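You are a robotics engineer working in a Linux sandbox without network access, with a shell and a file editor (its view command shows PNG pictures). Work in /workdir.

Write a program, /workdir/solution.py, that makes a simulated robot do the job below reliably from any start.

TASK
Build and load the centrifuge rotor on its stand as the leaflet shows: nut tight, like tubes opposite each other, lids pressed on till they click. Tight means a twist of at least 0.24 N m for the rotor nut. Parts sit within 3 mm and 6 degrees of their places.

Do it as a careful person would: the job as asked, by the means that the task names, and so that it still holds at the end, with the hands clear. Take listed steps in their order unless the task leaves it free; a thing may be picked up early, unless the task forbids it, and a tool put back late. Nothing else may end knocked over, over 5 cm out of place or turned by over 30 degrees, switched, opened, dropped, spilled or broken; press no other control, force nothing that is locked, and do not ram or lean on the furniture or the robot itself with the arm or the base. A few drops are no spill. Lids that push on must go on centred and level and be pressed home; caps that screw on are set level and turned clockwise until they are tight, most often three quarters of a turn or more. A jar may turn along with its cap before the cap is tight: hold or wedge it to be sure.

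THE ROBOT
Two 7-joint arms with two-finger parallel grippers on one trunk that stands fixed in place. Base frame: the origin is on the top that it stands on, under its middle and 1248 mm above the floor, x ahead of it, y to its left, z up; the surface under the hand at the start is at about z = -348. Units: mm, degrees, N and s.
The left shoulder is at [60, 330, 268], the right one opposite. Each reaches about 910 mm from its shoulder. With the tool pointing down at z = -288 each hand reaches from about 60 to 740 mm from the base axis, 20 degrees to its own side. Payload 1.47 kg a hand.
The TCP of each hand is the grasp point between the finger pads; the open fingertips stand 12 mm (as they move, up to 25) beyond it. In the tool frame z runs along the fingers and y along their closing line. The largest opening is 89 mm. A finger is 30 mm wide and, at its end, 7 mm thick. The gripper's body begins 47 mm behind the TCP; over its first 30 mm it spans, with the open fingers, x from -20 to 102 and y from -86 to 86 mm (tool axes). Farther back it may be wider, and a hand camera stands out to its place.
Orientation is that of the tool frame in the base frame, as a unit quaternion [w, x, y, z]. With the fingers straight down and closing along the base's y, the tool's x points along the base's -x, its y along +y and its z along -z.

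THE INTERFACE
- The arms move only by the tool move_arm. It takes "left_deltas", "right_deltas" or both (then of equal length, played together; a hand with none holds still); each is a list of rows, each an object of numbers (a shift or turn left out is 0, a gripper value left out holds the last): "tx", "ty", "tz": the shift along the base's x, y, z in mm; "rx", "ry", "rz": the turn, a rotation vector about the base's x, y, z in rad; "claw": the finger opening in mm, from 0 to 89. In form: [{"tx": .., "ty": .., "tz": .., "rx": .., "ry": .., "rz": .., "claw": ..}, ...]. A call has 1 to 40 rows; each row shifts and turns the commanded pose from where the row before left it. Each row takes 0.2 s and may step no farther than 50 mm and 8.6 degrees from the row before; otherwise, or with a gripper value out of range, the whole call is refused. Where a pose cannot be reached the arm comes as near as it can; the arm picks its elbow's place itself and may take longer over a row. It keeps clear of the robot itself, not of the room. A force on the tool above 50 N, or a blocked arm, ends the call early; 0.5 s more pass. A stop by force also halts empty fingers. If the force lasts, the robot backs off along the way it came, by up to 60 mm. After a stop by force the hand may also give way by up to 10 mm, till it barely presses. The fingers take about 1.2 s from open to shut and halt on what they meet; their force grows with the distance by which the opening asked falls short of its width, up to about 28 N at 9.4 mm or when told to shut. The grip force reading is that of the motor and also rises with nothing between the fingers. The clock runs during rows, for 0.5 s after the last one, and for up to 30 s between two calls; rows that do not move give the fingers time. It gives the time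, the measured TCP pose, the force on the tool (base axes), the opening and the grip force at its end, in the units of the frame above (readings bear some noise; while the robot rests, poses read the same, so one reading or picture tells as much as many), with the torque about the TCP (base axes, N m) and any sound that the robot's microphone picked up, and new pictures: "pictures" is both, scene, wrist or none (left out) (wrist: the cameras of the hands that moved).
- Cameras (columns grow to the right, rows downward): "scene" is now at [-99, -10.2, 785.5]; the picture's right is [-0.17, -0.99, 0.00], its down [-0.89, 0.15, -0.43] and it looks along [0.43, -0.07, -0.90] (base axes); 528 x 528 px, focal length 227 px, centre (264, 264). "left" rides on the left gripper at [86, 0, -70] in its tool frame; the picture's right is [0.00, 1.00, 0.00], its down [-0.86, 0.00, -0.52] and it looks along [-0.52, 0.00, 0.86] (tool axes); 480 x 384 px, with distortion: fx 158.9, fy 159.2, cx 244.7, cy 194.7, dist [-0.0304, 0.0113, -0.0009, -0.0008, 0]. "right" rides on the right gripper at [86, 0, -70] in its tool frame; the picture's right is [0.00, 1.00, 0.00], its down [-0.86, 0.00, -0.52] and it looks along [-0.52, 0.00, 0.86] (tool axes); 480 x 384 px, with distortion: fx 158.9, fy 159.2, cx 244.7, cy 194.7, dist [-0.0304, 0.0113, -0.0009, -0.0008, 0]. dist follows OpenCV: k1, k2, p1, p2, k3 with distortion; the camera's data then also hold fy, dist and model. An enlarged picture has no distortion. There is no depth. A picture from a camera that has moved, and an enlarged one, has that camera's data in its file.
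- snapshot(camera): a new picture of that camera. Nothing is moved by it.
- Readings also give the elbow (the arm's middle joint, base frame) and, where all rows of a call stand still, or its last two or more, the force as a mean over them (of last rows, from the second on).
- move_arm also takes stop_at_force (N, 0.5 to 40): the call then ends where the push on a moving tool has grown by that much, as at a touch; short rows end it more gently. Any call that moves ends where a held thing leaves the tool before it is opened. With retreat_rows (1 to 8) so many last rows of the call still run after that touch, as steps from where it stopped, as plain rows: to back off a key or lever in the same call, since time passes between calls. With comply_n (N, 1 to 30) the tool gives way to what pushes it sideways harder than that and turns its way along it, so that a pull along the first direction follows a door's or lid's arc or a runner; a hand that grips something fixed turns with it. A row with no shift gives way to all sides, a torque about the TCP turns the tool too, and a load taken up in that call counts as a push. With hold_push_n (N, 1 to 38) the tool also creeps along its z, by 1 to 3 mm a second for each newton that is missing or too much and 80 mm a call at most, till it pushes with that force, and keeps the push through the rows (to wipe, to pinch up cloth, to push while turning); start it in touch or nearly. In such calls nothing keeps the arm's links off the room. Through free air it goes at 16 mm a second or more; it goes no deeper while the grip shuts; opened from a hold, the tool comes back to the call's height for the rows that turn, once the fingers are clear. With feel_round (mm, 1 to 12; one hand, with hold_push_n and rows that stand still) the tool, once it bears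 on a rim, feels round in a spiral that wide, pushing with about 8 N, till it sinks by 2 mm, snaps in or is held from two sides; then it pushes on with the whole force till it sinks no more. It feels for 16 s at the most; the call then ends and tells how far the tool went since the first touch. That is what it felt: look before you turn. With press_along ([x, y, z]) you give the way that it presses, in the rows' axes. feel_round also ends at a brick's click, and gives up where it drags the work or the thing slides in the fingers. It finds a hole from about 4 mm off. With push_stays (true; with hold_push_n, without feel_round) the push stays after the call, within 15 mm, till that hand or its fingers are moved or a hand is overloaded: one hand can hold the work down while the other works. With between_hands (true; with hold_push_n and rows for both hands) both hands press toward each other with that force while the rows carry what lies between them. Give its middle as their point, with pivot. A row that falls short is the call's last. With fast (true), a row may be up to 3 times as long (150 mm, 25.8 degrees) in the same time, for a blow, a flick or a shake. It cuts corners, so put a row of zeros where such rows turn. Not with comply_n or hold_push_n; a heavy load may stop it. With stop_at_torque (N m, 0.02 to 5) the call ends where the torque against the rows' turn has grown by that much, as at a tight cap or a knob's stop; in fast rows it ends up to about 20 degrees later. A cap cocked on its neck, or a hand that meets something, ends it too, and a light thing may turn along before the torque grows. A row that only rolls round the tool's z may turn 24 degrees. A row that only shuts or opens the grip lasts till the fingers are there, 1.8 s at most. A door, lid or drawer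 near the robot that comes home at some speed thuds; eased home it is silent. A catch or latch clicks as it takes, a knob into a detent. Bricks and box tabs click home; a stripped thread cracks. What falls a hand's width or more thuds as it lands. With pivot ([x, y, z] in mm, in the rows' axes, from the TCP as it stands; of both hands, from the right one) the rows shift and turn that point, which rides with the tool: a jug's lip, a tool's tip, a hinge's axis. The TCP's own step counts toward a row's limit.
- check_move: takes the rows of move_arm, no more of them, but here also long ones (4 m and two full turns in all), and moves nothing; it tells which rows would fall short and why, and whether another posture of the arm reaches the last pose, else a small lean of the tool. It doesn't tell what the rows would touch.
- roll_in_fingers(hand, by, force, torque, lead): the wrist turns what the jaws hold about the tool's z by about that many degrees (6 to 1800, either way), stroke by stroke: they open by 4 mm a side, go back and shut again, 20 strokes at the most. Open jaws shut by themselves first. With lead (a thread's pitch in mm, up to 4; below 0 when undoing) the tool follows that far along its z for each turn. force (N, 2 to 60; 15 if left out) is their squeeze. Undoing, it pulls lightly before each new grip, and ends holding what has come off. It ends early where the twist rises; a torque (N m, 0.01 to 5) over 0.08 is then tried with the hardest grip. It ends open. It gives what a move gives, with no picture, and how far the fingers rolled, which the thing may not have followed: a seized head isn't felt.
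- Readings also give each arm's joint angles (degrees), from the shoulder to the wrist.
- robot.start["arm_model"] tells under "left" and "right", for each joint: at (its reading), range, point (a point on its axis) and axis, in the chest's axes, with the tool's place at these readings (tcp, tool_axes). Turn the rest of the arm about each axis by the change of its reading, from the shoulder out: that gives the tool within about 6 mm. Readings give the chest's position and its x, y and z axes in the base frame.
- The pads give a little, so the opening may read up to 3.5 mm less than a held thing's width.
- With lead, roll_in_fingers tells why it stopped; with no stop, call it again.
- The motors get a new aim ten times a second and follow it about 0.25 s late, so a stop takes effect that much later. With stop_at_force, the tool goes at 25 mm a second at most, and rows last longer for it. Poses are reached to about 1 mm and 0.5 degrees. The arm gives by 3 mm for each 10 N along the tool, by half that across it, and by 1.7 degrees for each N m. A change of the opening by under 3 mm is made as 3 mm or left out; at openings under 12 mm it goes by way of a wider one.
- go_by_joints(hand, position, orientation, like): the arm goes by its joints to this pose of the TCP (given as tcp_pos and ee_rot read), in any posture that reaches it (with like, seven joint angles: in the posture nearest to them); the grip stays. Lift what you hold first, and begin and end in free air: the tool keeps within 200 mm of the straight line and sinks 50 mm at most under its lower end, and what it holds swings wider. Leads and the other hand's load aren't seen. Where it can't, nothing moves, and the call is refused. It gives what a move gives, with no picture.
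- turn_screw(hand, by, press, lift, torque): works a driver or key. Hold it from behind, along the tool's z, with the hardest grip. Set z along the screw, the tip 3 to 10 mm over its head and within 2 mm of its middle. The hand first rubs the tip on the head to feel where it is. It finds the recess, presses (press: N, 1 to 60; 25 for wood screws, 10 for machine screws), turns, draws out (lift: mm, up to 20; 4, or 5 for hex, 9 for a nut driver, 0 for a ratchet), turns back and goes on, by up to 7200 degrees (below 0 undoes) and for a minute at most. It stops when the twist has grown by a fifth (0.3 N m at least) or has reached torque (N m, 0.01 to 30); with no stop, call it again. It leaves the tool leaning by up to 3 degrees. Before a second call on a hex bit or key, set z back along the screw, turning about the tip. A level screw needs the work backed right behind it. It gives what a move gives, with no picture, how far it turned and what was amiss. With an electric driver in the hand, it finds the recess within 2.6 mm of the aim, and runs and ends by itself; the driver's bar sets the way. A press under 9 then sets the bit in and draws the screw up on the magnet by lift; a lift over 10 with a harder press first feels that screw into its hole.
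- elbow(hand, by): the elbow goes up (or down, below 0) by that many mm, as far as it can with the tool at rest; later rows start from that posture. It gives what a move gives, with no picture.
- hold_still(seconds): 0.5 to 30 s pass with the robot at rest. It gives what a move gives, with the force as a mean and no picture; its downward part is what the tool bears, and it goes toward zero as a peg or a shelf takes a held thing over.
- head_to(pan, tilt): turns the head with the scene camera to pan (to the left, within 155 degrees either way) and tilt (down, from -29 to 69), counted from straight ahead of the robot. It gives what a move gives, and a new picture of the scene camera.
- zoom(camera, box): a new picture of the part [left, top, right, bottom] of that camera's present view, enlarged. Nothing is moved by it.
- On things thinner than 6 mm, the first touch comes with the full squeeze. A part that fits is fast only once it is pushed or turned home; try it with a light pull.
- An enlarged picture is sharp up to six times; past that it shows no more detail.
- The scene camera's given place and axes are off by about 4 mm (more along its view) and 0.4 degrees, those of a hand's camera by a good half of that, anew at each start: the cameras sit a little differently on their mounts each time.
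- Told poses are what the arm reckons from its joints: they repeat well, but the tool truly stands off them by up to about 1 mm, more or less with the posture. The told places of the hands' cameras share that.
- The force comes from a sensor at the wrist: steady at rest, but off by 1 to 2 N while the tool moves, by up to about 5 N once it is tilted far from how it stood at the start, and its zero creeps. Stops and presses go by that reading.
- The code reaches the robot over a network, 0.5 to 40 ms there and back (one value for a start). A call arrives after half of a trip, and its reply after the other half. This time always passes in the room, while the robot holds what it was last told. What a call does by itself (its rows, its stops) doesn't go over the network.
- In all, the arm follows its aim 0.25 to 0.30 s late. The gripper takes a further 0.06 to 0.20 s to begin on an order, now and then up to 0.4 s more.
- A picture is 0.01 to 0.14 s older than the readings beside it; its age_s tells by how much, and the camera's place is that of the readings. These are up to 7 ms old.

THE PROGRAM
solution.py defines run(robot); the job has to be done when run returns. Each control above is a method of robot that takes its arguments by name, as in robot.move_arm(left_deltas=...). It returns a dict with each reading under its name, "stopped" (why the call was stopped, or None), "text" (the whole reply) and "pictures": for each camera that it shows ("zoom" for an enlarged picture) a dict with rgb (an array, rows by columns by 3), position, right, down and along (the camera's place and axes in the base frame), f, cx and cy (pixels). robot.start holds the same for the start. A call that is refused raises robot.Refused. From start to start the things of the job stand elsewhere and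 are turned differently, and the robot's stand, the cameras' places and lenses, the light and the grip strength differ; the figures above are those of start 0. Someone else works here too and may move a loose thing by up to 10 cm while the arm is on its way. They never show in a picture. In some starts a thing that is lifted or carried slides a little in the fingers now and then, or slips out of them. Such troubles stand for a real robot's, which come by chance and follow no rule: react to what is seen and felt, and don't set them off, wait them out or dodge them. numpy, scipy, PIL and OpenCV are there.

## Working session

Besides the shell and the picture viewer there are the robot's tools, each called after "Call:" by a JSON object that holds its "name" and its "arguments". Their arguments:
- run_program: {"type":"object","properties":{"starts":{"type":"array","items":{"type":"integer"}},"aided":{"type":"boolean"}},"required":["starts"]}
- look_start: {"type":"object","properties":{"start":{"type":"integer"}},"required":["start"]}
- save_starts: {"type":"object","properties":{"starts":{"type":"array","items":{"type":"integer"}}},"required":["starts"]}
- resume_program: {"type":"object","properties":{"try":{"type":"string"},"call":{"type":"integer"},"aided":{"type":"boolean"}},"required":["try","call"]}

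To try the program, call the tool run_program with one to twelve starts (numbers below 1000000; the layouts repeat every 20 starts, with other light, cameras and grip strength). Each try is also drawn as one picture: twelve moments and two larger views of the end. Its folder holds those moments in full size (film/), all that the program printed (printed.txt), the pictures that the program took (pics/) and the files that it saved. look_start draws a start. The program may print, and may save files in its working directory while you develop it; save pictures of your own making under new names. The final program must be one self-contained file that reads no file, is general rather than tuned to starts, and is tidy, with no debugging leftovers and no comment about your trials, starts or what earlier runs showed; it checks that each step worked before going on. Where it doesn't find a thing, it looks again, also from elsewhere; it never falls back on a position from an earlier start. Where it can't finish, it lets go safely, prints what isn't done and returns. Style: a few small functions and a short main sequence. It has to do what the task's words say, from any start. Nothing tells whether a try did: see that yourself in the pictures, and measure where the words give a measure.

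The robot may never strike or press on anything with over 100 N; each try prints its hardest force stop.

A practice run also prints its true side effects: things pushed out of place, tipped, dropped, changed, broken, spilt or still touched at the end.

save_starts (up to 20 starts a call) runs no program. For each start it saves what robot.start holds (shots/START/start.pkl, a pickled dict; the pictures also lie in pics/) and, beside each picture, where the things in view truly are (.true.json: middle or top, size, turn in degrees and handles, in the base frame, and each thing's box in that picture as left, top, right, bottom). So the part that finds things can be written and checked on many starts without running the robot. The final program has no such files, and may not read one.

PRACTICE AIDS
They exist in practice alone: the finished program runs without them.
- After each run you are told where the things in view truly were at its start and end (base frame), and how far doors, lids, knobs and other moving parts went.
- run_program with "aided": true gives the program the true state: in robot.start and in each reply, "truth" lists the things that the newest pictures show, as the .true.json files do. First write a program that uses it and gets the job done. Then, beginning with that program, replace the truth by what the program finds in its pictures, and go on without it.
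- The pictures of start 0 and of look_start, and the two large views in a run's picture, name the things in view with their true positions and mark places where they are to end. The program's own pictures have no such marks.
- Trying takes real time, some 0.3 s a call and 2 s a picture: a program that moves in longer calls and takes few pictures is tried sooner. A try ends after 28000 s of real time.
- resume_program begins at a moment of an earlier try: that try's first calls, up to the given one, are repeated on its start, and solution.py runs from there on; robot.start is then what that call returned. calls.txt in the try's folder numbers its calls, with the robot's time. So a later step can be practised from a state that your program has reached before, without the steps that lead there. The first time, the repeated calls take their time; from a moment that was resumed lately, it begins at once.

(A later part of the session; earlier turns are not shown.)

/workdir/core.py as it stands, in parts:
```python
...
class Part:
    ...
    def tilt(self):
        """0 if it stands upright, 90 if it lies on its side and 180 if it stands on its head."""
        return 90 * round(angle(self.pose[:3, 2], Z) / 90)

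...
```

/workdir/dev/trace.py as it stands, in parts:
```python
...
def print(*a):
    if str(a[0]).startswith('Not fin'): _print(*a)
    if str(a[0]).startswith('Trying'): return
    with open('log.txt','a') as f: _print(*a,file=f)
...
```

```bash
cd /workdir; cut -c1-260 runs/017_start15/log.txt | grep -v "^   <" | head -150
```

```text
#1 find_stand () -> ([ 388.52   29.36 -348.86   -0.      0.     -0.  ] ) 
#10 refind (left stand [ 388.52   29.36 -348.86   -0.      0.     -0.  ]) -> [ 384.38   32.17 -346.82    0.      0.      2.26] 
#45 calibrate (left [ 388.52   29.36 -348.86   -0.      0.     -0.  ]) -> None corr [ 0.05  1.49  2.42  0.04  0.2  -0.18] stand [ 381.89   31.1  -348.18    0.      0.      4.21] edge 138.5
#56 refind (right stand [ 381.89   31.1  -348.18    0.      0.      4.21]) -> [ 376.99   30.22 -350.54    0.      0.      0.31] 
#92 calibrate (right [ 381.89   31.1  -348.18    0.      0.      4.21]) -> None corr [ 0.88 -0.2  -3.69  0.19  0.21 -0.02] stand [ 380.6    31.4  -347.77    0.      0.      4.12] edge 137.9
#132 survey () -> None 
== test wide tube 132
#143 approach ( left <wide tube [ 433.61  175.07 -347.88    0.      0.      0.  ] r0.64> [  0.     0.   123.12 166.3  -68.88  -0.  ]) -> <wide tube [ 432.75  175.12 -348.16    0.      0.      0.  ] r0.59> 
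#145 fetch ( [wide tube]) -> left <wide tube [  -0.58    0.    122.95 -165.72   69.38   -0.36] r0.00> w33.3 q[ 18.  46.   1. 133. -19.   1.  -8.]
#148 INJECT wide tube  [ 435.65  174.8  -160.7    -0.35   -1.72    0.01]
#149   move_arm: heard: thud
TRUTH [([321.0, 143.0, -332.0], 89)]
RESULT wide tube ok1
== test bucket 154
#168 approach ( right <bucket [ 301.81 -476.06 -347.23    0.      0.     35.08] r0.60> [   0.      0.     96.91  127.28 -127.28   -0.  ]) -> <bucket [ 301.6  -475.76 -348.47    0.      0.     35.36] r0.58> 
#170 fetch ( [bucket]) -> right <bucket [   0.02    0.     97.37 -127.28  127.23   -0.17] r0.00> w48.0 q[-36.  51.   7. 150.  15. -22.   9.]
#173 INJECT bucket  [ 309.55 -471.19 -134.19    4.28    4.12   35.48]
#174   move_arm: heard: thud
TRUTH [([411.0, -387.0, -324.0], 90)]
RESULT bucket ok1
== test lid 233
#248 approach ( left <lid [ 372.54  321.98 -348.08    0.      0.      0.  ] r0.53> [  0.     0.    49.91 178.46  23.49   0.  ]) -> <lid [ 372.76  323.87 -348.33    0.      0.      0.  ] r0.64> 
#250 fetch ( [lid]) -> left <lid [  -0.51    0.     49.53 -178.33  -23.57   -0.18] r0.00> w50.9 q[ -2.  61.   5. 139.  12. -20.   4.]
#254 INJECT lid  [368.51 329.48 -86.64   7.2    5.     0.03]
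#255   move_arm: heard: thud
TRUTH [([541.0, 227.0, -322.0], 92)]
#263 suspects (  lid) -> (<lid [ 563.02  242.32 -320.08  110.75   32.79 -106.97] r0.57> <lid [ 232.43  322.24 -294.78    0.    180.      0.  ] r0.26> <lid [ 524.85  181.36 -294.87    0.    180.      0.  ] r0.18> <lid [ 552.34  240.96 -321.    -28.57   86.24   
#278 examine (left <lid [ 563.02  242.32 -320.08  110.75   32.79 -106.97] r0.57> ()) -> <lid [ 563.23  241.7  -321.02  111.     32.59 -107.06] r0.67> 
#290 approach ( left <lid [ 664.78  192.24 -347.77    0.      0.      0.  ] r0.57> [  0.     0.    49.91 180.     0.     0.  ]) -> <lid [ 664.08  192.12 -347.8     0.      0.      0.  ] r0.62> 
#292 fetch ( [lid]) -> left <lid [ -0.22   0.    50.7  179.89   0.     0.  ] r0.00> w50.6 q[16. 80. -4. 69.  7. 32.  9.]
#300 look_at_held (left) -> None <lid [ -0.93  -0.12  51.45 179.96   0.     0.09] r0.67>
#304 put_down ( left [ 586.31    8.5  -347.77    0.      0.    -30.  ] ) -> None 
#317 approach ( left <lid [ 586.31    8.5  -347.77    0.      0.    -30.  ] r1.00> [  0.     0.    49.91 180.     0.     0.  ]) -> <lid [ 587.22    7.64 -347.65    0.      0.    -30.  ] r0.68> 
#319 fetch ( [lid]) -> left <lid [  -0.08    0.     49.85 -179.89    0.2    -0.05] r0.00> w49.9 q[31. 79.  1. 69. -1. 32.  2.]
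#327 look_at_held (left) -> None <lid [  -0.06   -0.33   49.76 -179.87    0.2    -0.13] r0.67>
#331 put_down ( left [ 586.31    8.5  -347.77    0.      0.    -30.  ] ) -> None 
#344 approach ( left <lid [ 586.31    8.5  -347.77    0.      0.    -30.  ] r1.00> [  0.     0.    49.91 173.87  46.59   0.  ]) -> <lid [ 586.      8.86 -347.92    0.      0.    -30.  ] r0.67> 
#346 fetch ( [lid]) -> left <lid [ -0.1    0.    49.82 173.73  46.55   0.13] r0.00> w49.9 q[34. 79. -4. 70.  7. 31. 28.]
#354 look_at_held (left) -> None <lid [ -0.36  -0.22  49.81 173.86  46.59   0.25] r0.69>
#358 put_down ( left [ 586.31    8.5  -347.77    0.      0.    -60.  ] ) -> None 
#371 approach ( left <lid [ 586.31    8.5  -347.77    0.      0.    -60.  ] r1.00> [  0.     0.    49.91 180.     0.     0.  ]) -> <lid [ 586.29    7.94 -348.28    0.      0.    -60.  ] r0.65> 
#373 fetch ( [lid]) -> left <lid [  0.58   0.    49.89 179.79  -0.     0.22] r0.00> w49.9 q[ 28.  79.   5.  70. -10.  32. -23.]
#381 look_at_held (left) -> None <lid [  0.99  -0.25  49.12 179.84  -0.     0.51] r0.68>
#385 put_down ( left [ 586.31    8.5  -347.77    0.      0.    -30.  ] ) -> None 
#398 approach ( left <lid [ 539.    168.86 -347.89    0.      0.      0.  ] r0.60> [   0.      0.     49.91  142.8  -109.58   -0.  ]) -> <lid [ 539.98  168.43 -347.95    0.      0.      0.  ] r0.64> 
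#400 fetch ( [lid]) -> left <lid [  -0.29    0.     50.15 -142.73  109.29    0.72] r0.00> w50.6 q[ 10.  66.   6. 102. -23.  13. -40.]
#408 look_at_held (left) -> None <lid [  -0.77   -0.62   47.27 -142.84  109.38    0.32] r0.62>
#412 put_down ( left [ 425.32  318.58 -347.77    0.      0.     90.  ] ) -> None 
#426 approach ( left <lid [ 563.23  241.7  -321.02  111.     32.59 -107.06] r0.67> [ -10.05   -0.02   40.25 -149.95   -0.17  -99.45]) -> <lid [ 560.95  244.75 -320.83  110.76   32.7  -107.07] r0.59> 
#428 fetch ( [lid]) -> left <lid [-32.89   0.    25.77 149.71   0.3   99.52] r0.00> w50.9 q[ 54.  81. -40. 109. -52. -19. -48.]
#440 look_at_held (left) -> None <lid [-34.04  -0.24  23.76 149.72   0.32  99.55] r0.72>
#444 put_down ( left [ 607.07  139.81 -347.77    0.      0.    -60.  ] ) -> None 
RESULT lid tries
== test bucket 444
#463 approach ( right <bucket [ 601.26 -338.06 -347.66    0.      0.    115.16] r0.60> [   0.      0.     96.91  127.28 -127.28   -0.  ]) -> <bucket [ 601.3  -337.95 -348.87    0.      0.    114.85] r0.59> 
#465 fetch ( [bucket]) -> right <bucket [   0.68    0.     97.67 -127.29  127.04    0.05] r0.00> w48.0 q[ -3.  61.   2. 101.  -6.  18. -21.]
#468 INJECT bucket  [ 603.03 -338.49 -135.11   -1.83   -0.48  114.73]
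#469   move_arm: heard: thud
TRUTH [([567.0, -190.0, -324.0], 90), ([411.0, -387.0, -324.0], 90)]
RESULT bucket ok1
== test wide adapter 526
#540 approach ( right <wide adapter [ 363.05  217.12 -348.7     0.      0.      0.  ] r0.70> [  0.     0.   110.   173.87  46.59   0.  ]) -> <wide adapter [ 363.1   216.89 -348.29    0.      0.      0.  ] r0.55> 
#542 fetch ( [wide adapter]) -> right <wide adapter [ -0.63   0.   110.39 173.53  46.53   0.36] r0.00> w39.0 q[58. 70.  3. 76. -5. 33. 34.]
#545 INJECT wide adapter  [ 374.98  202.61 -146.49   -7.83   -5.78   -0.16]
#546   move_arm: heard: thud
TRUTH [([334.0, 357.0, -328.0], 90)]
#562 suspects (  wide adapter) -> (<wide adapter [ 346.01  311.69 -328.46  -79.99   61.2    80.52] r0.64> <wide adapter [ 335.62  330.02 -251.79    0.    180.      0.  ] r0.18> <wide adapter [ 325.65  352.65 -347.7     0.      0.      0.  ] r0.15> <wide adapte
#578 examine (left <wide adapter [ 346.01  311.69 -328.46  -79.99   61.2    80.52] r0.64> ()) -> <wide adapter [ 321.1   404.53 -328.25   81.34  -62.19   79.6 ] r0.64> 
#591 approach ( left <wide adapter [ 321.1   404.53 -328.25   81.34  -62.19   79.6 ] r0.64> [  12.14    0.     70.98    0.01 -103.78    0.01]) -> <wide adapter [ 321.65  402.79 -327.25   81.45  -62.18   79.63] r0.33> 
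#593 fetch ( [wide adapter]) -> left <wide adapter [-66.63   0.    28.85  -0.16 103.61  -0.18] r0.00> w39.0 q[ 27.  66. -12. 138.   6. -15. -59.]
#605 look_at_held (left) -> None <wide adapter [-68.76  -0.65  30.44  -0.18 105.08  -0.15] r0.64>
#609 put_down ( left [ 552.74  267.   -347.77   -0.     -0.   -150.  ] ) -> None 
RESULT wide adapter ok2
== test nut 609
#626 approach ( right <nut [ 479.83 -419.59 -347.68    0.      0.      0.  ] r0.78> [  0.     0.    28.12 178.46 -23.49  -0.  ]) -> <nut [ 479.06 -418.96 -347.71    0.      0.      0.  ] r0.73> 
#628 fetch ( [nut]) -> right <nut [  -0.65    0.     28.6  -178.24   23.38   -0.54] r0.00> w33.6 q[-12.  65.  -0. 117.   2.  -3.   2.]
#632 INJECT nut wild [ 456.06 -414.3   -53.03   14.56   54.27    0.14]
#633   move_arm: heard: thud
TRUTH []
#644 suspects (  nut) -> (<nut [ 453.63 -392.31 -327.74    0.    180.      0.  ] r0.81> <nut [ 453.44 -392.44 -347.8     0.      0.      0.  ] r0.80> <nut [ 442.19 -407.46 -330.75  -41.94   82.8    41.89] r0.37>) 
#658 examine (right <nut [ 453.63 -392.31 -327.74    0.    180.      0.  ] r0.81> ()) -> <nut [ 453.9  -392.77 -347.21    0.     -0.      0.  ] r0.82> 
RESULT nut ok1
== test slim adapter 658
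#673 approach ( left <slim adapter [ 548.57  454.33 -348.67    0.      0.      0.  ] r0.73> [  0.     0.   110.   173.87  46.59   0.  ]) -> <slim adapter [ 548.1   451.33 -348.46    0.      0.      0.  ] r0.68> 
#675 fetch ( [slim adapter]) -> left <slim adapter [ -0.21   0.   110.66 173.54  46.94  -0.18] r0.00> w39.7 q[ -9.  55.  -4. 111.  12.  14.   8.]
#678 INJECT slim adapter  [ 556.01  443.77 -147.91   -3.72   -4.69   -0.33]
#679   move_arm: heard: thud
#680   go_by_joints: heard: thud, thud
TRUTH []
#686 suspects (  slim adapter) -> (<slim adapter [ 620.66  442.72 -348.05    0.      0.      0.  ] r0.66> <slim adapter [ 620.67  442.73 -252.13    0.    180.      0.  ] r0.57>) 
#701 examine (left <slim adapter [ 620.66  442.72 -348.05    0.      0.      0.  ] r0.66> ()) -> <slim adapter [ 620.94  442.2  -349.41    0.      0.      0.  ] r0.74> 
#717 examine (left <slim adapter [ 620.67  442.73 -252.13    0.    180.      0.  ] r0.57> ()) -> <slim adapter [ 621.02  442.31 -349.31    0.     -0.      0.  ] r0.75> 
#723 suspects (  slim adapter) -> (<slim adapter [ 661.32  377.74 -327.38  -95.06   48.73   94.31] r0.12>) 
#737 examine (left <slim adapter [ 661.32  377.74 -327.38  -95.06   48.73   94.31] r0.12> ()) -> <slim adapter [ 611.64  459.48 -328.14   88.38  -53.52   89.62] r0.33> 
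#749 approach ( left <slim adapter [ 621.02  442.31 -349.31    0.     -0.      0.  ] r0.75> [  0.   0. 110. 180.   0.   0.]) -> <slim adapter [ 620.18  442.67 -348.5     0.     -0.      0.  ] r0.71> 
#751 fetch ( [slim adapter]) -> left <slim adapter [  0.38   0.   109.1  180.     0.18  -0.  ] r0.00> w40.0 q[-15.  62.   4.  93.  -8.  25.  -6.]
#758 look_at_held (left) -> None <slim adapter [  -0.03   -0.32  108.94 -179.98   -0.18   -0.32] r0.84>
#762 put_down ( left [ 374.93  209.23 -347.77    0.      0.    -30.  ] ) -> None 
#771 suspects (  slim adapter) -> (<slim adapter [ 375.27  208.54 -347.97    0.      0.      0.  ] r0.67>) 
#786 examine (left <slim adapter [ 375.27  208.54 -347.97    0.      0.      0.  ] r0.67> ()) -> <slim adapter [ 374.7   207.9  -349.22    0.      0.      0.  ] r0.70> 
#792 suspects (  slim adapter) -> (<slim adapter [ 375.07  207.69 -348.      0.      0.      0.  ] r0.49>) 
#805 examine (left <slim adapter [ 375.07  207.69 -348.      0.      0.      0.  ] r0.49> ()) -> <slim adapter [ 374.66  208.05 -349.35    0.      0.      0.  ] r0.69> 
#811 suspects (  slim adapter) -> (<slim adapter [ 374.69  208.27 -252.01    0.    180.      0.  ] r0.64> <slim adapter [ 374.63  208.29 -347.98    0.      0.      0.  ] r0.63>) 
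#826 examine (left <slim adapter [ 374.69  208.27 -252.01    0.    180.      0.  ] r0.64> ()) -> <slim adapter [ 374.57  207.97 -349.32    0.     -0.      0.  ] r0.71> 
#842 examine (left <slim adapter [ 374.63  208.29 -347.98    0.      0.      0.  ] r0.63> ()) -> <slim adapter [ 374.46  208.22 -349.41    0.      0.      0.  ] r0.70> 
#847 suspects (  slim adapter) -> (<slim adapter [ 375.93  208.34 -347.99    0.      0.      0.  ] r0.70> <slim adapter [ 375.88  208.24 -252.08    0.    180.      0.  ] r0.61>) 
#861 examine (left <slim adapter [ 375.93  208.34 -347.99    0.      0.      0.  ] r0.70> ()) -> <slim adapter [ 374.75  208.16 -349.44    0.      0.      0.  ] r0.71> 
#877 examine (left <slim adapter [ 375.88  208.24 -252.08    0.    180.      0.  ] r0.61> ()) -> <slim adapter [ 374.53  208.36 -349.51    0.     -0.      0.  ] r0.71> 
#884 suspects (  slim adapter) -> (<slim adapter [ 375.61  208.61 -347.8     0.      0.      0.  ] r0.50> <slim adapter [ 375.63  208.64 -252.01    0.    180.      0.  ] r0.38>) 
#899 examine (left <slim adapter [ 375.61  208.61 -347.8     0.      0.      0.  ] r0.50> ()) -> <slim adapter [ 374.74  208.29 -349.3     0.      0.      0.  ] r0.70> 
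#915 examine (left <slim adapter [ 375.63  208.64 -252.01    0.    180.      0.  ] r0.38> ()) -> <slim adapter [ 374.37  208.25 -349.36    0.     -0.      0.  ] r0.70> 
#921 suspects (  slim adapter) -> (<slim adapter [ 374.76  207.71 -252.06    0.    180.      0.  ] r0.67> <slim adapter [ 385.18  205.79 -347.85    0.      0.      0.  ] r0.24>) 
#934 examine (left <slim adapter [ 374.76  207.71 -252.06    0.    180.      0.  ] r0.67> ()) -> <slim adapter [ 374.6   208.5  -349.51    0.     -0.      0.  ] r0.69> 
#950 examine (left <slim adapter [ 385.18  205.79 -347.85    0.      0.      0.  ] r0.24> ()) -> <slim adapter [ 374.57  208.2  -349.36    0.      0.      0.  ] r0.71> 
#956 suspects (  slim adapter) -> () 
#962 suspects (  slim adapter) -> () 
#967 suspects (  slim adapter) -> () 
#975 suspects (  slim adapter) -> () 
#982 suspects (  slim adapter) -> () 
#990 suspects (  slim adapter) -> (<slim adapter [ 389.66  185.28 -347.91    0.      0.      0.  ] r0.18>) 
#1004 examine (right <slim adapter [ 389.66  185.28 -347.91    0.      0.      0.  ] r0.18> ()) -> None 
#1012 suspects (  slim adapter) -> (<slim adapter [ 647.82  644.3  -251.77    0.    180.      0.  ] r0.11>) 
#1026 examine (left <slim adapter [ 647.82  644.3  -251.77    0.    180.      0.  ] r0.11> ()) -> None 
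#1035 suspects (  slim adapter) -> () 
#1041 suspects (  slim adapter) -> () 
#1047 suspects (  slim adapter) -> () 
#1050 suspects (  slim adapter) -> () 
#1055 suspects (  slim adapter) -> () 
#1060 suspects (  slim adapter) -> () 
RESULT slim adapter ok2
```

```bash
cd /workdir && cat > lg.py <<'E'
"""lg.py rundir [from [to]] : compact log (poses as x,y,z/tilt@bearing)"""
import sys,re,numpy as np
from scipy.spatial.transform import Rotation as R
def short(m):
    v=[float(x) for x in m.group(1).split()]
    if len(v)!=6: return m.group(0)
    M=R.from_rotvec(v[3:],degrees=True).as_matrix(); t=np.degrees(np.arccos(np.clip(M[2,2],-1,1)))
    return '%.0f,%.0f,%.0f'%tuple(v[:3])+('' if t<2 else '/%.0f'%t+('' if t>178 else '@%.0f'%np.degrees(np.arctan2(M[1,2],M[0,2]))))
lo,hi=(list(map(int,sys.argv[2:4]))+[0,99999][len(sys.argv[2:4]):])
n=0
for l in open('runs/'+sys.argv[1]+'/log.txt'):
    m=re.match(r'#(\d+)',l)
    if m: n=int(m.group(1))
    if not lo<=n<=hi or l.startswith('   <') or re.match(r'#\d+ (find_stand|refind|survey|fetch)',l): continue
    l=re.sub(r'\[([-\d\. ]+)\]',short,l.rstrip())
    l=re.sub(r'<[a-z ]+ (?=-?\d)','<',l).replace('( ','(').replace(' ())',')').replace('-> None','').replace('  ',' ')
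    print(l[:170])
E
for s in 7 2; do echo "#### $s"; python3 lg.py 017_start$s 130 | grep -v look_at_held; done
```

```text
#### 7
== test slim adapter 133
#144 approach (left <531,303,-348 r0.68> 0,0,110/180) -> <530,303,-348 r0.70>
#147 INJECT slim adapter 536,299,-277/5@131
#148  move_arm: heard: thud
TRUTH [([497.0, 342.0, -328.0], 90)]
#156 suspects ( slim adapter) -> (<529,305,-328/90@135 r0.78> <264,296,-348 r0.56> <264,295,-252/180 r0.47> <485,351,-348 r0.34>)
#170 examine (left <529,305,-328/90@135 r0.78>) -> <529,303,-330/89@135 r0.70>
#185 approach (left <264,296,-348 r0.62> 0,0,110/180) -> <268,295,-347 r0.54>
#197 put_down (left 454,215,-348 ) 
#210 approach (left <454,215,-348 r1.00> 0,0,110/180) -> <453,214,-348 r0.64>
#222 put_down (left 454,215,-348 ) 
#235 approach (left <454,215,-348 r1.00> 0,0,110/180) -> <454,215,-348 r0.63>
#247 put_down (left 454,215,-348 ) 
#260 approach (left <454,215,-348 r1.00> 0,0,110/180) -> <453,215,-348 r0.64>
#272 put_down (left 454,215,-348 ) 
#285 approach (left <454,215,-348 r1.00> 0,0,110/180) -> <454,216,-347 r0.61>
#297 put_down (left 454,215,-348 ) 
#310 approach (left <454,215,-348 r1.00> 0,0,110/180) -> <454,215,-347 r0.60>
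#322 put_down (left 454,215,-348 ) 
RESULT slim adapter tries
== test bucket 322
#337 approach (right <369,-431,-348 r0.63> 0,0,97/180) -> <369,-430,-348 r0.65>
#340 INJECT bucket 382,-435,-277/8@160
TRUTH []
RESULT bucket ok1
== test wide adapter 347
#360 approach (left <350,285,-348 r0.65> 0,0,110/180) -> <351,285,-348 r0.64>
#365 INJECT wide adapter 362,284,-148/6@173
#366  move_arm: heard: thud
TRUTH [([244.0, 234.0, -328.0], 90)]
#376 suspects ( wide adapter) -> (<344,194,-348 r0.54> <208,200,-328/90@45 r0.43> <245,220,-348 r0.16> <274,237,-328/90@132 r0.13>)
#392 examine (left <344,194,-348 r0.54>) -> <342,192,-349 r0.68>
#408 examine (left <208,200,-328/90@45 r0.43>) -> <207,198,-329/91@45 r0.67>
#421 approach (left <207,198,-329/91@45 r0.67> -12,-0,75/124@-0) -> <207,193,-327/91@46 r0.37>
#437 put_down (left 403,294,-348 ) 
RESULT wide adapter ok2
== test lid 437
#454 approach (right <323,-94,-348 r0.59> 0,0,50/180) -> <327,-91,-348 r0.55>
#460 INJECT lid 329,-87,-87/6@-115
#461  move_arm: heard: thud, thud
TRUTH []
#472 suspects ( lid) -> (<396,104,-348 r0.49> <392,88,-295/180 r0.25> <525,-297,-348 r0.13>)
#487 examine (right <396,104,-348 r0.49>) -> <396,104,-348 r0.64>
#503 examine (right <392,88,-295/180 r0.25>) -> <395,104,-348 r0.63>
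#510 suspects ( lid) -> (<383,77,-295/180 r0.20> <517,-332,-348 r0.17> <486,-310,-295/180 r0.11>)
#525 examine (right <383,77,-295/180 r0.20>) 
#541 examine (right <517,-332,-348 r0.17>) 
#547 suspects ( lid) -> (<479,-291,-321/90@152 r0.37> <525,90,-295/180 r0.25> <401,80,-295/180 r0.21> <462,-276,-295/180 r0.11>)
#562 examine (right <479,-291,-321/90@152 r0.37>) -> <475,-290,-322/88@145 r0.30>
#572 !! the lid is not where it was
#579 suspects ( lid) -> (<478,-290,-321/89@149 r0.37> <460,-274,-295/180 r0.34> <453,-274,-348 r0.26> <467,-293,-321/90@-34 r0.19> <497,-297,-295/180 r0.15>)
#593 examine (right <478,-290,-321/89@149 r0.37>) -> <475,-290,-322/87@146 r0.32>
#606 approach (right <475,-290,-322/87@146 r0.32> -11,0,37/93@-0) -> <475,-291,-321/88@146 r0.28>
#622 put_down (right 309,-103,-321/90@-0 ) 
#636 approach (right <309,-103,-321/90@-0 r1.00> -10,-0,41/115@0) -> <314,-101,-321/91@-0 r0.61>
#652 put_down (right 335,-103,-348 ) 
RESULT lid ok4
== test slim tube 652
#669 approach (left <367,394,-343 r0.62> 0,0,128/180) -> <366,394,-342 r0.56>
#674 INJECT slim tube 368,413,-164/8@-97
#675  move_arm: heard: thud
TRUTH [([315.0, 329.0, -339.0], 88)]
#683 suspects ( slim tube) -> (<255,378,-343 r0.55> <356,370,-337/90@-137 r0.30> <441,223,-343 r0.25> <444,353,-343 r0.21>)
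#690 !! the left arm finds no way to [ 201. 378. -123.]
#690 examine (left <255,378,-343 r0.55>) -> <255,375,-342 r0.57>
#705 examine (left <356,370,-337/90@-137 r0.30>) -> <356,368,-339/88@-136 r0.56>
#717 approach (left <356,368,-339/88@-136 r0.56> -18,-0,110/77@0) -> <355,369,-339/88@-135 r0.48>
#732 put_down (left 355,369,-339/88@-135) 
RESULT slim tube picked
== test wide tube 732
#746 approach (left <417,443,-348 r0.63> 0,0,123/180) -> <416,445,-348 r0.58>
#749 INJECT wide tube 419,463,-276/9@-98
#751  go_by_joints: heard: thud
TRUTH [([427.0, 762.0, -1232.0], 89)]
#759 suspects ( wide tube) -> (<402,295,-348 r0.35> <345,208,-348 r0.31> <344,193,-233/180 r0.26> <358,251,-348 r0.14>)
#773 examine (left <402,295,-348 r0.35>) 
#789 examine (left <345,208,-348 r0.31>) 
#795 suspects ( wide tube) -> (<407,298,-348 r0.35> <374,264,-348 r0.22> <474,193,-331/90@167 r0.22> <253,173,-331/90@18 r0.18> <418,338,-348 r0.17> <258,231,-330/90@-11 
#809 examine (left <407,298,-348 r0.35>) -> <413,289,-348 r0.25>
RESULT wide tube ok1
== test bucket 809
#824 approach (right <547,-448,-348 r0.67> 0,0,97/180) -> <546,-448,-348 r0.62>
#829 INJECT bucket 546,-454,-134/4@91
#830  move_arm: heard: thud
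TRUTH [([624.0, -372.0, -324.0], 90)]
RESULT bucket ok1
== test lid 885
#899 approach (right <395,104,-348 r0.63> 0,0,50/180) -> <395,104,-348 r0.57>
#905 INJECT lid wild 417,142,-61/63@-120
#906  move_arm: heard: thud
TRUTH []
#918 suspects ( lid) -> (<412,238,-295/180 r0.56> <413,248,-348 r0.36> <337,-82,-295/180 r0.23> <505,374,-295/180 r0.11>)
#932 examine (left <412,238,-295/180 r0.56>) -> <411,236,-295/180 r0.63>
#945 !! the lid is not where it was
#954 suspects ( lid) -> (<412,237,-295/180 r0.54> <412,237,-348 r0.46> <526,116,-348 r0.36> <343,-69,-295/180 r0.24>)
#968 examine (left <412,237,-295/180 r0.54>) -> <411,236,-295/180 r0.61>
#982 !! something is in the way of the fingers at the lid
#1001 approach (right <335,-103,-348 r1.00> 0,0,50/180) -> <335,-102,-348 r0.56>
#1015 put_down (right 360,80,-348 ) 
#1028 approach (right <360,80,-348 r1.00> 0,0,50/180) -> <361,80,-348 r0.60>
#1042 put_down (right 360,80,-348 ) 
#1055 approach (right <360,80,-348 r1.00> 0,0,50/180) -> <360,80,-348 r0.57>
#1069 put_down (right 360,80,-348 ) 
#1082 approach (right <360,80,-348 r1.00> 0,0,50/180) -> <360,82,-348 r0.55>
#1096 put_down (right 360,80,-348 ) 
RESULT lid tries
#### 2
== test lid 132
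#148 approach (right <352,109,-349 r0.55> 0,0,50/180) -> <355,111,-349 r0.57>
#154 INJECT lid wild 343,154,-62/62@-75
#155  move_arm: heard: thud
TRUTH [([335.0, 6.0, -321.0], 180)]
#169 suspects ( lid) -> (<337,5,-296/180 r0.55> <333,-4,-349 r0.36> <506,84,-296/180 r0.25> <345,-23,-321/91@118 r0.18> <328,-11,-322/90@-131 r0.11>)
#183 examine (left <337,5,-296/180 r0.55>) -> <335,5,-295/180 r0.62>
#200 approach (right <335,5,-295/180 r0.62> 2,4,25/25@-120) -> <337,6,-295/180 r0.66>
#203 !! the fingers missed the lid
#216 suspects ( lid) -> (<337,6,-296/180 r0.56> <336,8,-348 r0.40> <507,76,-296/180 r0.19> <361,-10,-321/91@151 r0.18> <609,152,-296/180 r0.13> <639,168,-348 r0.12>)
#231 examine (left <337,6,-296/180 r0.56>) -> <337,6,-295/180 r0.62>
#247 approach (left <337,6,-295/180 r0.62> 2,4,25/25@-120) -> <336,7,-295/180 r0.49>
#250 !! the fingers missed the lid
#263 suspects ( lid) -> (<337,6,-296/180 r0.56> <336,8,-348 r0.40> <509,77,-296/180 r0.18> <609,152,-296/180 r0.12> <639,168,-348 r0.11>)
#278 examine (left <337,6,-296/180 r0.56>) -> <336,6,-295/180 r0.65>
#295 approach (right <336,6,-295/180 r0.65> 2,4,25/25@-120) -> <337,6,-295/180 r0.67>
#298 !! the fingers missed the lid
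#311 suspects ( lid) -> (<338,6,-296/180 r0.54> <335,8,-348 r0.40> <509,76,-296/180 r0.19> <610,152,-296/180 r0.14> <638,167,-348 r0.13>)
#326 examine (left <338,6,-296/180 r0.54>) -> <338,7,-295/180 r0.63>
#342 approach (left <338,7,-295/180 r0.63> 2,4,25/25@-120) -> <337,8,-295/180 r0.52>
#345 !! the fingers missed the lid
#358 suspects ( lid) -> (<338,6,-296/180 r0.57> <336,8,-348 r0.41> <506,76,-296/180 r0.17> <638,167,-348 r0.16> <608,153,-296/180 r0.13>)
#373 examine (left <338,6,-296/180 r0.57>) -> <337,7,-295/180 r0.63>
#390 approach (right <337,7,-295/180 r0.63> 3,5,24/35@-120) -> <339,7,-295/180 r0.62>
#393 !! the fingers missed the lid
#407 suspects ( lid) -> (<338,7,-296/180 r0.54> <337,8,-348 r0.42> <361,-10,-321/91@149 r0.19> <609,153,-296/180 r0.18> <508,76,-296/180 r0.18>)
#422 examine (left <338,7,-296/180 r0.54>) -> <338,7,-295/180 r0.63>
#439 !! something is in the way of the fingers at the lid
RESULT lid tries
== test lid 439
#459 approach (left <338,8,-295/180 r0.69> 3,5,24/35@-120) -> <337,8,-295/180 r0.49>
#462 !! the fingers missed the lid
#472 suspects ( lid) -> (<340,7,-296/180 r0.55> <338,9,-348 r0.43> <364,-7,-321/91@149 r0.18> <609,153,-296/180 r0.15> <506,76,-296/180 r0.13> <639,166,-348 r0.11>)
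#487 examine (left <340,7,-296/180 r0.55>) -> <338,7,-295/180 r0.64>
#501 approach (left <338,7,-295/180 r0.64> 4,2,25/25@-150) -> <338,8,-294/180 r0.57>
#504 !! the fingers missed the lid
#516 suspects ( lid) -> (<339,8,-296/180 r0.55> <337,8,-348 r0.43> <363,-8,-321/91@149 r0.20> <505,75,-296/180 r0.15>)
#531 examine (left <339,8,-296/180 r0.55>) -> <339,7,-295/180 r0.65>
#548 approach (right <339,7,-295/180 r0.65> 3,5,24/35@-120) -> <340,8,-295/180 r0.62>
#551 !! the fingers missed the lid
#565 suspects ( lid) -> (<340,8,-296/180 r0.55> <339,10,-348 r0.42> <508,77,-296/180 r0.21> <609,153,-296/180 r0.17> <365,-8,-321/90@144 r0.15>)
#580 examine (left <340,8,-296/180 r0.55>) -> <340,8,-295/180 r0.64>
#595 approach (left <340,8,-295/180 r0.64> 3,5,24/35@-120) -> <339,9,-294/180 r0.48>
#598 !! the fingers missed the lid
#608 suspects ( lid) -> (<340,7,-296/180 r0.55> <339,9,-348 r0.42> <363,-9,-321/91@148 r0.19> <609,153,-296/180 r0.18> <509,77,-296/180 r0.16>)
#623 examine (left <340,7,-296/180 r0.55>) -> <340,8,-295/180 r0.63>
#640 approach (right <340,8,-295/180 r0.63> 2,4,25/25@-120) -> <341,8,-295/180 r0.69>
#643 !! the fingers missed the lid
#657 suspects ( lid) -> (<340,8,-296/180 r0.56> <338,9,-348 r0.39> <638,167,-349 r0.25> <509,76,-296/180 r0.18> <610,151,-296/180 r0.17> <363,-9,-321/91@148 r0.17>)
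#672 examine (left <340,8,-296/180 r0.56>) -> <340,8,-295/180 r0.63>
#689 approach (right <340,8,-295/180 r0.63> 0,6,24/35@-90) -> <341,8,-295/180 r0.62>
#704 put_down (right 544,-137,-322/90@-60 ) 
#719 approach (right <544,-137,-322/90@-60 r1.00> -0,10,41/115@-90) -> <540,-139,-322/92@-59 r0.62>
#737 put_down (right 608,-124,-349 ) 
RESULT lid tries
== test bucket 737
#753 approach (right <458,-500,-348 r0.74> 0,0,97/180) -> <457,-499,-349 r0.72>
#756 INJECT bucket 464,-495,-278/4@-155
TRUTH [([553.0, -536.0, -324.0], 90)]
RESULT bucket ok1
== test nut 814
#829 approach (right <228,-394,-348 r0.79> 0,0,28/180) -> <229,-393,-348 r0.78>
#836 INJECT nut wild 291,-372,-47/72@-45
#837  move_arm: heard: thud
TRUTH []
#846 suspects ( nut) -> (<469,-187,-349 r0.73> <471,-185,-329/180 r0.71> <461,-199,-332/90@58 r0.49>)
#860 examine (right <469,-187,-349 r0.73>) -> <470,-188,-348 r0.83>
RESULT nut ok1
== test wide adapter 860
#876 approach (left <442,76,-350 r0.66> 0,0,110/180) -> <440,75,-348 r0.59>
#881 INJECT wide adapter 441,75,-149
#882  move_arm: heard: thud
TRUTH [([384.0, 57.0, -328.0], 90)]
#890 suspects ( wide adapter) -> (<400,10,-329/90@109 r0.65> <280,244,-349 r0.21> <322,2,-327/92@19 r0.18> <394,26,-253/180 r0.17>)
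#903 examine (left <400,10,-329/90@109 r0.65>) -> <400,11,-329/90@108 r0.63>
#917 approach (left <400,11,-329/90@108 r0.63> -12,-0,74/120@0) -> <400,10,-328/91@108 r0.64>
#934 put_down (left 368,126,-349 ) 
RESULT wide adapter ok2
== test slim adapter 934
#949 approach (left <486,172,-349 r0.69> 0,0,110/180) -> <486,166,-348 r0.61>
#954 INJECT slim adapter 490,172,-148/4@-130
#955  move_arm: heard: thud
TRUTH [([554.0, 239.0, -328.0], 90)]
#962 suspects ( slim adapter) -> (<363,238,-349 r0.53> <363,238,-253/180 r0.51> <514,213,-329/90@33 r0.47> <562,237,-253/180 r0.13> <535,219,-253/180 r0.12> <558,226,-349
#976 examine (left <363,238,-349 r0.53>) -> <363,238,-349 r0.61>
#992 examine (left <363,238,-253/180 r0.51>) -> <363,238,-349 r0.60>
#997 suspects ( slim adapter) -> (<514,214,-328/91@33 r0.54> <514,214,-328/91@33 r0.54> <363,238,-349 r0.32> <528,228,-253/180 r0.14>)
#1011 examine (left <514,214,-328/91@33 r0.54>) -> <514,212,-330/90@33 r0.75>
#1024 approach (left <514,212,-330/90@33 r0.75> -12,0,71/105@-0) -> <514,213,-329/90@33 r0.71>
#1041 put_down (left 532,195,-349 ) 
RESULT slim adapter ok2
```

```bash
cd /workdir && for s in 3 4 5; do echo "#### $s"; python3 lg.py 017_start$s 130 | grep -v "look_at_held\|suspects\|move_arm: heard" | cut -c1-110; done
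```

```text
#### 3
== test lid 135
#145 approach (left <385,173,-348 r0.36> 0,0,50/180) -> <386,173,-348 r0.48>
#151 INJECT lid wild 343,184,-63/60@-15
TRUTH [([342.0, 242.0, -322.0], 92)]
#177 examine (left <569,206,-295/180 r0.24>) 
#193 examine (left <561,81,-295/180 r0.11>) 
#213 examine (left <578,211,-295/180 r0.17>) -> <585,225,-348 r0.49>
#235 examine (left <555,206,-295/180 r0.16>) 
#251 examine (left <577,85,-348 r0.14>) -> <576,88,-348 r0.52>
#275 examine (right <576,87,-348 r0.20>) -> <575,87,-348 r0.63>
#291 examine (right <562,63,-295/180 r0.11>) 
#313 examine (left <344,268,-320/91@-94 r0.47>) -> <344,268,-321/92@-95 r0.49>
#328 examine (left <343,261,-320/91@87 r0.41>) -> <343,258,-322/89@85 r0.28>
#341 approach (left <585,225,-348 r0.49> 0,0,50/180) -> <585,225,-348 r0.49>
#355 put_down (left 475,213,-348 ) 
#368 approach (left <475,213,-348 r1.00> 0,0,50/180) -> <475,214,-348 r0.51>
#382 put_down (left 475,213,-348 ) 
#395 approach (left <475,213,-348 r1.00> 0,0,50/180) -> <474,214,-348 r0.52>
#409 put_down (left 475,213,-348 ) 
#422 approach (left <475,213,-348 r1.00> 0,0,50/180) -> <475,213,-348 r0.48>
#436 put_down (left 475,213,-348 ) 
#449 approach (left <575,87,-348 r0.63> 0,0,50/180) -> <576,87,-348 r0.48>
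#463 put_down (left 551,126,-348 ) 
#476 approach (left <551,126,-348 r1.00> 0,0,50/180) -> <551,125,-348 r0.50>
#490 put_down (left 551,126,-348 ) 
RESULT lid tries
== test wide adapter 490
#503 approach (left <591,341,-349 r0.59> 0,0,110/180) -> <590,340,-349 r0.61>
#508 INJECT wide adapter 593,324,-147/8@104
TRUTH [([615.0, 192.0, -328.0], 90)]
#529 examine (left <295,198,-348 r0.51>) -> <294,198,-350 r0.59>
#546 examine (left <629,144,-328/90@107 r0.39>) -> <602,236,-329/91@-73 r0.64>
#559 approach (left <602,236,-329/91@-73 r0.64> 12,0,63/64@-180) -> <602,237,-328/91@-73 r0.56>
#574 put_down (left 426,67,-328/90@90 ) 
#589 approach (left <426,67,-328/90@90 r1.00> 12,-0,71/105@180) -> <424,65,-329/90@90 r0.55>
#607 put_down (left 577,-83,-348 ) 
RESULT wide adapter ok3
== test bucket 607
#625 approach (right <460,-550,-348 r0.66> 0,0,97/180) -> <460,-550,-348 r0.73>
#628 INJECT bucket 454,-544,-277/5@-44
TRUTH [([372.0, -519.0, -324.0], 90)]
#700 !! the right arm finds no way to [ 166. -519. -143.]
#700 examine (right <219,-519,-348 r0.58>) -> <217,-519,-349 r0.70>
#715 examine (right <381,-410,-348 r0.47>) -> <380,-409,-349 r0.68>
#725 !! the right arm finds no way to [ 165. -518. -143.]
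#725 examine (right <218,-519,-348 r0.63>) -> <217,-519,-349 r0.71>
#740 examine (right <381,-409,-348 r0.49>) -> <380,-409,-349 r0.68>
#753 !! the right arm finds no way to [ 165. -519. -143.]
#753 examine (right <218,-519,-348 r0.69>) -> <218,-519,-349 r0.70>
#768 examine (right <381,-409,-348 r0.54>) -> <380,-409,-349 r0.68>
#789 examine (right <784,-319,-324/90@-90 r0.30>) 
#806 examine (right <404,-530,-260/180 r0.29>) 
#817 !! the right arm finds no way to [ 191. -410. -143.]
#817 examine (right <244,-411,-348 r0.80>) -> <244,-411,-349 r0.73>
#832 examine (right <381,-409,-348 r0.69>) -> <380,-408,-349 r0.68>
#848 !! the right arm finds no way to [ 164. -518. -143.]
#848 examine (right <217,-519,-348 r0.68>) -> <217,-519,-349 r0.71>
#855 !! the right arm finds no way to [ 190. -410. -142.]
#855 examine (right <243,-411,-348 r0.64>) -> <244,-411,-349 r0.73>
#874 examine (right <381,-409,-348 r0.67>) -> <382,-409,-349 r0.68>
#874 !! the right arm finds no way to [ 785. -571. -163.]
#874 !! the right arm finds no way to [ 783. -677. -163.]
#874 examine (right <784,-668,-324/90@90 r0.34>) 
#895 examine (right <381,-409,-348 r0.79>) -> <380,-409,-349 r0.68>
#903 !! the right arm finds no way to [ 135. -478. -143.]
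#903 examine (right <188,-479,-260/180 r0.38>) 
#919 !! the right arm finds no way to [ 190. -410. -143.]
#919 examine (right <243,-411,-348 r0.77>) -> <243,-411,-349 r0.73>
#935 examine (right <471,-279,-324/90@85 r0.27>) -> <454,-289,-323/89@77 r0.25>
#947 approach (right <380,-409,-349 r0.68> 0,0,97/180) -> <381,-408,-349 r0.68>
#959 put_down (right 417,-419,-348 ) 
#972 approach (right <417,-419,-348 r1.00> 0,0,97/180) -> <417,-420,-348 r0.69>
#984 put_down (right 417,-419,-348 ) 
#997 approach (right <417,-419,-348 r1.00> 0,0,97/180) -> <416,-419,-349 r0.69>
#1009 put_down (right 417,-419,-348 ) 
#1022 approach (right <417,-419,-348 r1.00> 0,0,97/180) -> <416,-419,-349 r0.66>
#1034 put_down (right 417,-419,-348 ) 
#1047 approach (right <417,-419,-348 r1.00> 0,0,97/180) -> <416,-420,-348 r0.69>
#1059 put_down (right 417,-419,-348 ) 
#1073 approach (right <417,-419,-348 r1.00> 0,0,97/180) -> <418,-418,-348 r0.66>
#1085 put_down (right 417,-419,-348 ) 
RESULT bucket tries
#### 4
#139 approach (left <309,539,-348 r0.60> 0,0,50/180) -> <304,538,-350 r0.48>
#145 INJECT lid wild 354,561,-62/61@-149
TRUTH []
#176 examine (left <382,510,-295/180 r0.61>) -> <384,511,-297/180 r0.70>
#190 approach (left <384,511,-297/180 r0.70> 0,5,22/25@-90) -> <385,510,-296/180 r0.48>
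#193 !! the fingers missed the lid
#216 examine (left <386,511,-295/180 r0.75>) -> <386,511,-297/180 r0.69>
#231 approach (left <386,511,-297/180 r0.69> 3,5,22/35@-120) -> <388,511,-296/180 r0.45>
#234 !! the fingers missed the lid
#257 examine (left <387,511,-295/180 r0.73>) -> <387,511,-297/180 r0.72>
#273 examine (left <320,215,-348 r0.53>) -> <323,210,-350 r0.59>
#286 approach (left <387,511,-297/180 r0.72> 0,6,22/35@-90) -> <388,510,-296/180 r0.51>
#289 !! the fingers missed the lid
#312 examine (left <389,510,-295/180 r0.74>) -> <388,510,-297/180 r0.69>
#326 approach (left <388,510,-297/180 r0.69> 2,4,22/25@-120) -> <389,510,-297/180 r0.53>
#329 !! the fingers missed the lid
#352 examine (left <389,512,-295/180 r0.55>) -> <388,512,-297/180 r0.68>
#368 examine (left <321,215,-348 r0.50>) -> <323,210,-350 r0.60>
#381 !! something is in the way of the fingers at the lid
#395 approach (left <388,511,-297/180 r0.43> 0,5,22/25@-90) -> <389,512,-296/180 r0.48>
#398 !! the fingers missed the lid
RESULT lid tries
== test nut 398
#454 !! the left arm finds no way to [ 183. 133. -170.]
#454 examine (left <217,105,-331/90@-40 r0.12>) 
#479 examine (right <356,-291,-348 r0.73>) -> <355,-290,-348 r0.74>
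#491 approach (right <355,-290,-348 r0.74> 0,0,28/180) -> <354,-289,-347 r0.70>
#497 INJECT nut wild 343,-310,-52/57@60
TRUTH []
#524 examine (right <352,-195,-348 r0.64>) 
#540 examine (right <353,-195,-328/180 r0.50>) 
#563 examine (right <355,-194,-348 r0.58>) 
#579 examine (right <356,-193,-328/180 r0.43>) 
#600 examine (right <355,-203,-348 r0.61>) 
#615 examine (right <368,-209,-331/90@156 r0.37>) 
#634 examine (right <346,-194,-348 r0.65>) 
#650 examine (right <338,-181,-331/90@-59 r0.44>) -> <350,-200,-331/90@130 r0.29>
#650 !! the nut is out of reach
#671 examine (right <351,-199,-348 r0.64>) 
#686 examine (right <368,-202,-331/90@173 r0.37>) -> <350,-195,-331/90@-14 r0.27>
#686 !! the nut is out of reach
#704 examine (right <347,-197,-348 r0.67>) 
#719 examine (right <343,-180,-331/90@-79 r0.45>) 
#737 examine (right <346,-194,-348 r0.66>) 
#752 examine (right <343,-202,-331/90@77 r0.26>) -> <353,-196,-330/90@-105 r0.27>
#752 !! the nut is out of reach
#772 examine (right <350,-195,-348 r0.63>) 
#788 examine (right <350,-194,-328/180 r0.46>) 
#807 examine (right <346,-194,-348 r0.66>) -> <342,-196,-347 r0.26>
RESULT nut ok4
== test slim adapter 807
#821 approach (left <532,430,-349 r0.63> 0,0,110/180) -> <531,433,-350 r0.67>
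#824 INJECT slim adapter 531,417,-278/8@87
TRUTH [([623.0, 352.0, -328.0], 90)]
#847 examine (left <661,319,-328/90@141 r0.39>) -> <588,382,-331/90@-39 r0.70>
#857 !! the left hand doesn't reach [ 643. 337. -270.]
#872 approach (left <588,382,-331/90@-39 r0.70> 12,0,65/75@-180) -> <588,382,-331/90@-39 r0.60>
#886 put_down (left 501,217,-328/90@-60 ) 
#901 approach (left <501,217,-328/90@-60 r1.00> 12,0,71/105@-180) -> <500,218,-329/91@-60 r0.41>
#918 put_down (left 535,-84,-348 ) 
RESULT slim adapter ok4
== test wide tube 918
#933 approach (left <532,286,-348 r0.57> 0,0,123/180) -> <534,283,-350 r0.53>
#936 INJECT wide tube 540,283,-279/3@172
TRUTH [([602.0, 217.0, -332.0], 89)]
RESULT wide tube ok1
== test bucket 942
#952 !! the bucket is turned
#966 approach (right <559,-171,-348 r0.60> 0,0,97/180) -> <559,-171,-348 r0.63>
#971 INJECT bucket 559,-172,-135
TRUTH [([265.0, -305.0, -324.0], 90)]
#1001 !! the right arm finds no way to [ 159. -304. -192.]
RESULT bucket ok2
#### 5
== test wide adapter 132
#147 approach (right <356,238,-348 r0.62> 0,0,110/180) -> <354,238,-348 r0.63>
#150 INJECT wide adapter 350,247,-277/5@-65
TRUTH [([388.0, 348.0, -328.0], 90)]
#178 examine (left <373,303,-329/89@72 r0.54>) -> <373,303,-331/89@71 r0.72>
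#191 approach (left <373,303,-331/89@71 r0.72> -12,-0,65/76@0) -> <374,304,-329/90@71 r0.55>
#206 put_down (left 316,303,-328/90@0 ) 
#223 approach (left <316,303,-328/90@0 r1.00> -12,0,71/105@-0) -> <315,307,-330/90@1 r0.76>
#239 put_down (left 334,333,-348 ) 
RESULT wide adapter ok3
== test bucket 239
#256 approach (right <318,-330,-348 r0.71> 0,0,97/180) -> <317,-329,-348 r0.69>
#259 INJECT bucket 304,-321,-276/9@-33
TRUTH []
RESULT bucket ok1
== test wide tube 268
#282 approach (left <296,524,-348 r0.59> 0,0,123/180) -> <295,524,-349 r0.63>
#285 INJECT wide tube 298,528,-278/3@-137
#287  go_by_joints: heard: thud
TRUTH [([363.0, 1099.0, -1232.0], 89)]
#315 examine (left <333,344,-348 r0.42>) 
#331 examine (left <322,379,-348 r0.16>) 
#357 examine (left <327,369,-348 r0.24>) 
#373 examine (left <323,392,-348 r0.14>) 
#395 examine (left <333,337,-348 r0.51>) 
#411 examine (left <444,513,-348 r0.15>) 
#431 examine (left <567,538,-348 r0.71>) -> <566,538,-349 r0.72>
#447 examine (left <487,545,-348 r0.56>) 
#468 examine (left <567,537,-348 r0.66>) -> <566,538,-349 r0.72>
#484 examine (left <341,332,-348 r0.53>) 
#503 examine (left <567,538,-348 r0.68>) -> <567,538,-349 r0.71>
#519 examine (left <494,542,-348 r0.61>) 
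#542 examine (left <318,295,-348 r0.15>) 
#562 examine (left <567,538,-348 r0.74>) -> <566,538,-349 r0.71>
#578 examine (left <497,533,-348 r0.50>) 
#598 examine (left <344,324,-348 r0.47>) 
#613 examine (left <463,331,-331/89@-178 r0.15>) 
#642 examine (right <317,224,-348 r0.17>) 
#658 examine (right <438,278,-331/90@157 r0.10>) 
RESULT wide tube ok1
== test slim adapter 697
#709 approach (left <486,366,-348 r0.68> 0,0,110/180) -> <485,365,-349 r0.73>
#711  move_arm: stopped in row 5 (left hand): the held thing left the tool; the commanded pose is now the meas
#711 !! the slim adapter slipped out of the fingers
#732 examine (left <586,428,-348 r0.60>) -> <585,429,-350 r0.74>
#748 examine (left <484,365,-348 r0.59>) -> <483,365,-350 r0.74>
#760 approach (left <483,365,-350 r0.74> 0,0,110/180) -> <483,365,-349 r0.63>
#762  move_arm: stopped in row 4 (left hand): the held thing left the tool; the commanded pose is now the meas
#762 !! the slim adapter slipped out of the fingers
#783 examine (left <483,365,-348 r0.64>) -> <483,365,-350 r0.74>
#795 approach (left <585,429,-350 r0.74> 0,0,110/180) -> <585,429,-350 r0.64>
#798 INJECT slim adapter 592,421,-280/5@135
TRUTH [([685.0, 402.0, -328.0], 90)]
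#820 examine (left <483,365,-348 r0.60>) -> <482,365,-350 r0.74>
#836 examine (left <733,390,-328/90@166 r0.47>) -> <639,414,-331/89@-14 r0.80>
#848 approach (left <639,414,-331/89@-14 r0.80> 12,-0,65/76@180) -> <639,413,-330/90@-14 r0.56>
#851  go_by_joints: heard: thud | stopped (left hand): the held thing left the tool; the commanded pose is now
#851 !! the slim adapter slipped out of the fingers
#852  go_by_joints: heard: thud, thud, thud, thud
#870 examine (left <484,366,-348 r0.68>) -> <482,365,-350 r0.75>
#886 examine (left <484,366,-252/180 r0.62>) -> <482,365,-350 r0.75>
#905 examine (left <483,365,-348 r0.63>) -> <482,365,-350 r0.74>
#921 examine (left <483,365,-252/180 r0.51>) -> <482,365,-350 r0.74>
#940 examine (left <483,366,-348 r0.69>) -> <483,365,-350 r0.74>
#956 examine (left <483,366,-252/180 r0.62>) -> <482,365,-350 r0.75>
#975 examine (left <483,365,-252/180 r0.71>) -> <482,365,-350 r0.75>
#991 examine (left <489,357,-348 r0.26>) -> <482,365,-350 r0.73>
#1011 examine (left <484,364,-348 r0.63>) -> <482,365,-350 r0.75>
#1030 examine (left <482,366,-348 r0.64>) -> <482,365,-350 r0.74>
#1046 examine (left <482,366,-252/180 r0.62>) -> <482,365,-350 r0.74>
#1065 examine (left <484,364,-348 r0.72>) -> <483,365,-350 r0.75>
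#1081 examine (left <484,364,-252/180 r0.63>) -> <483,365,-350 r0.75>
#1106 examine (left <482,365,-252/180 r0.73>) -> <483,365,-350 r0.74>
#1122 examine (left <482,365,-348 r0.69>) -> <482,366,-350 r0.74>
RESULT slim adapter ok4
```

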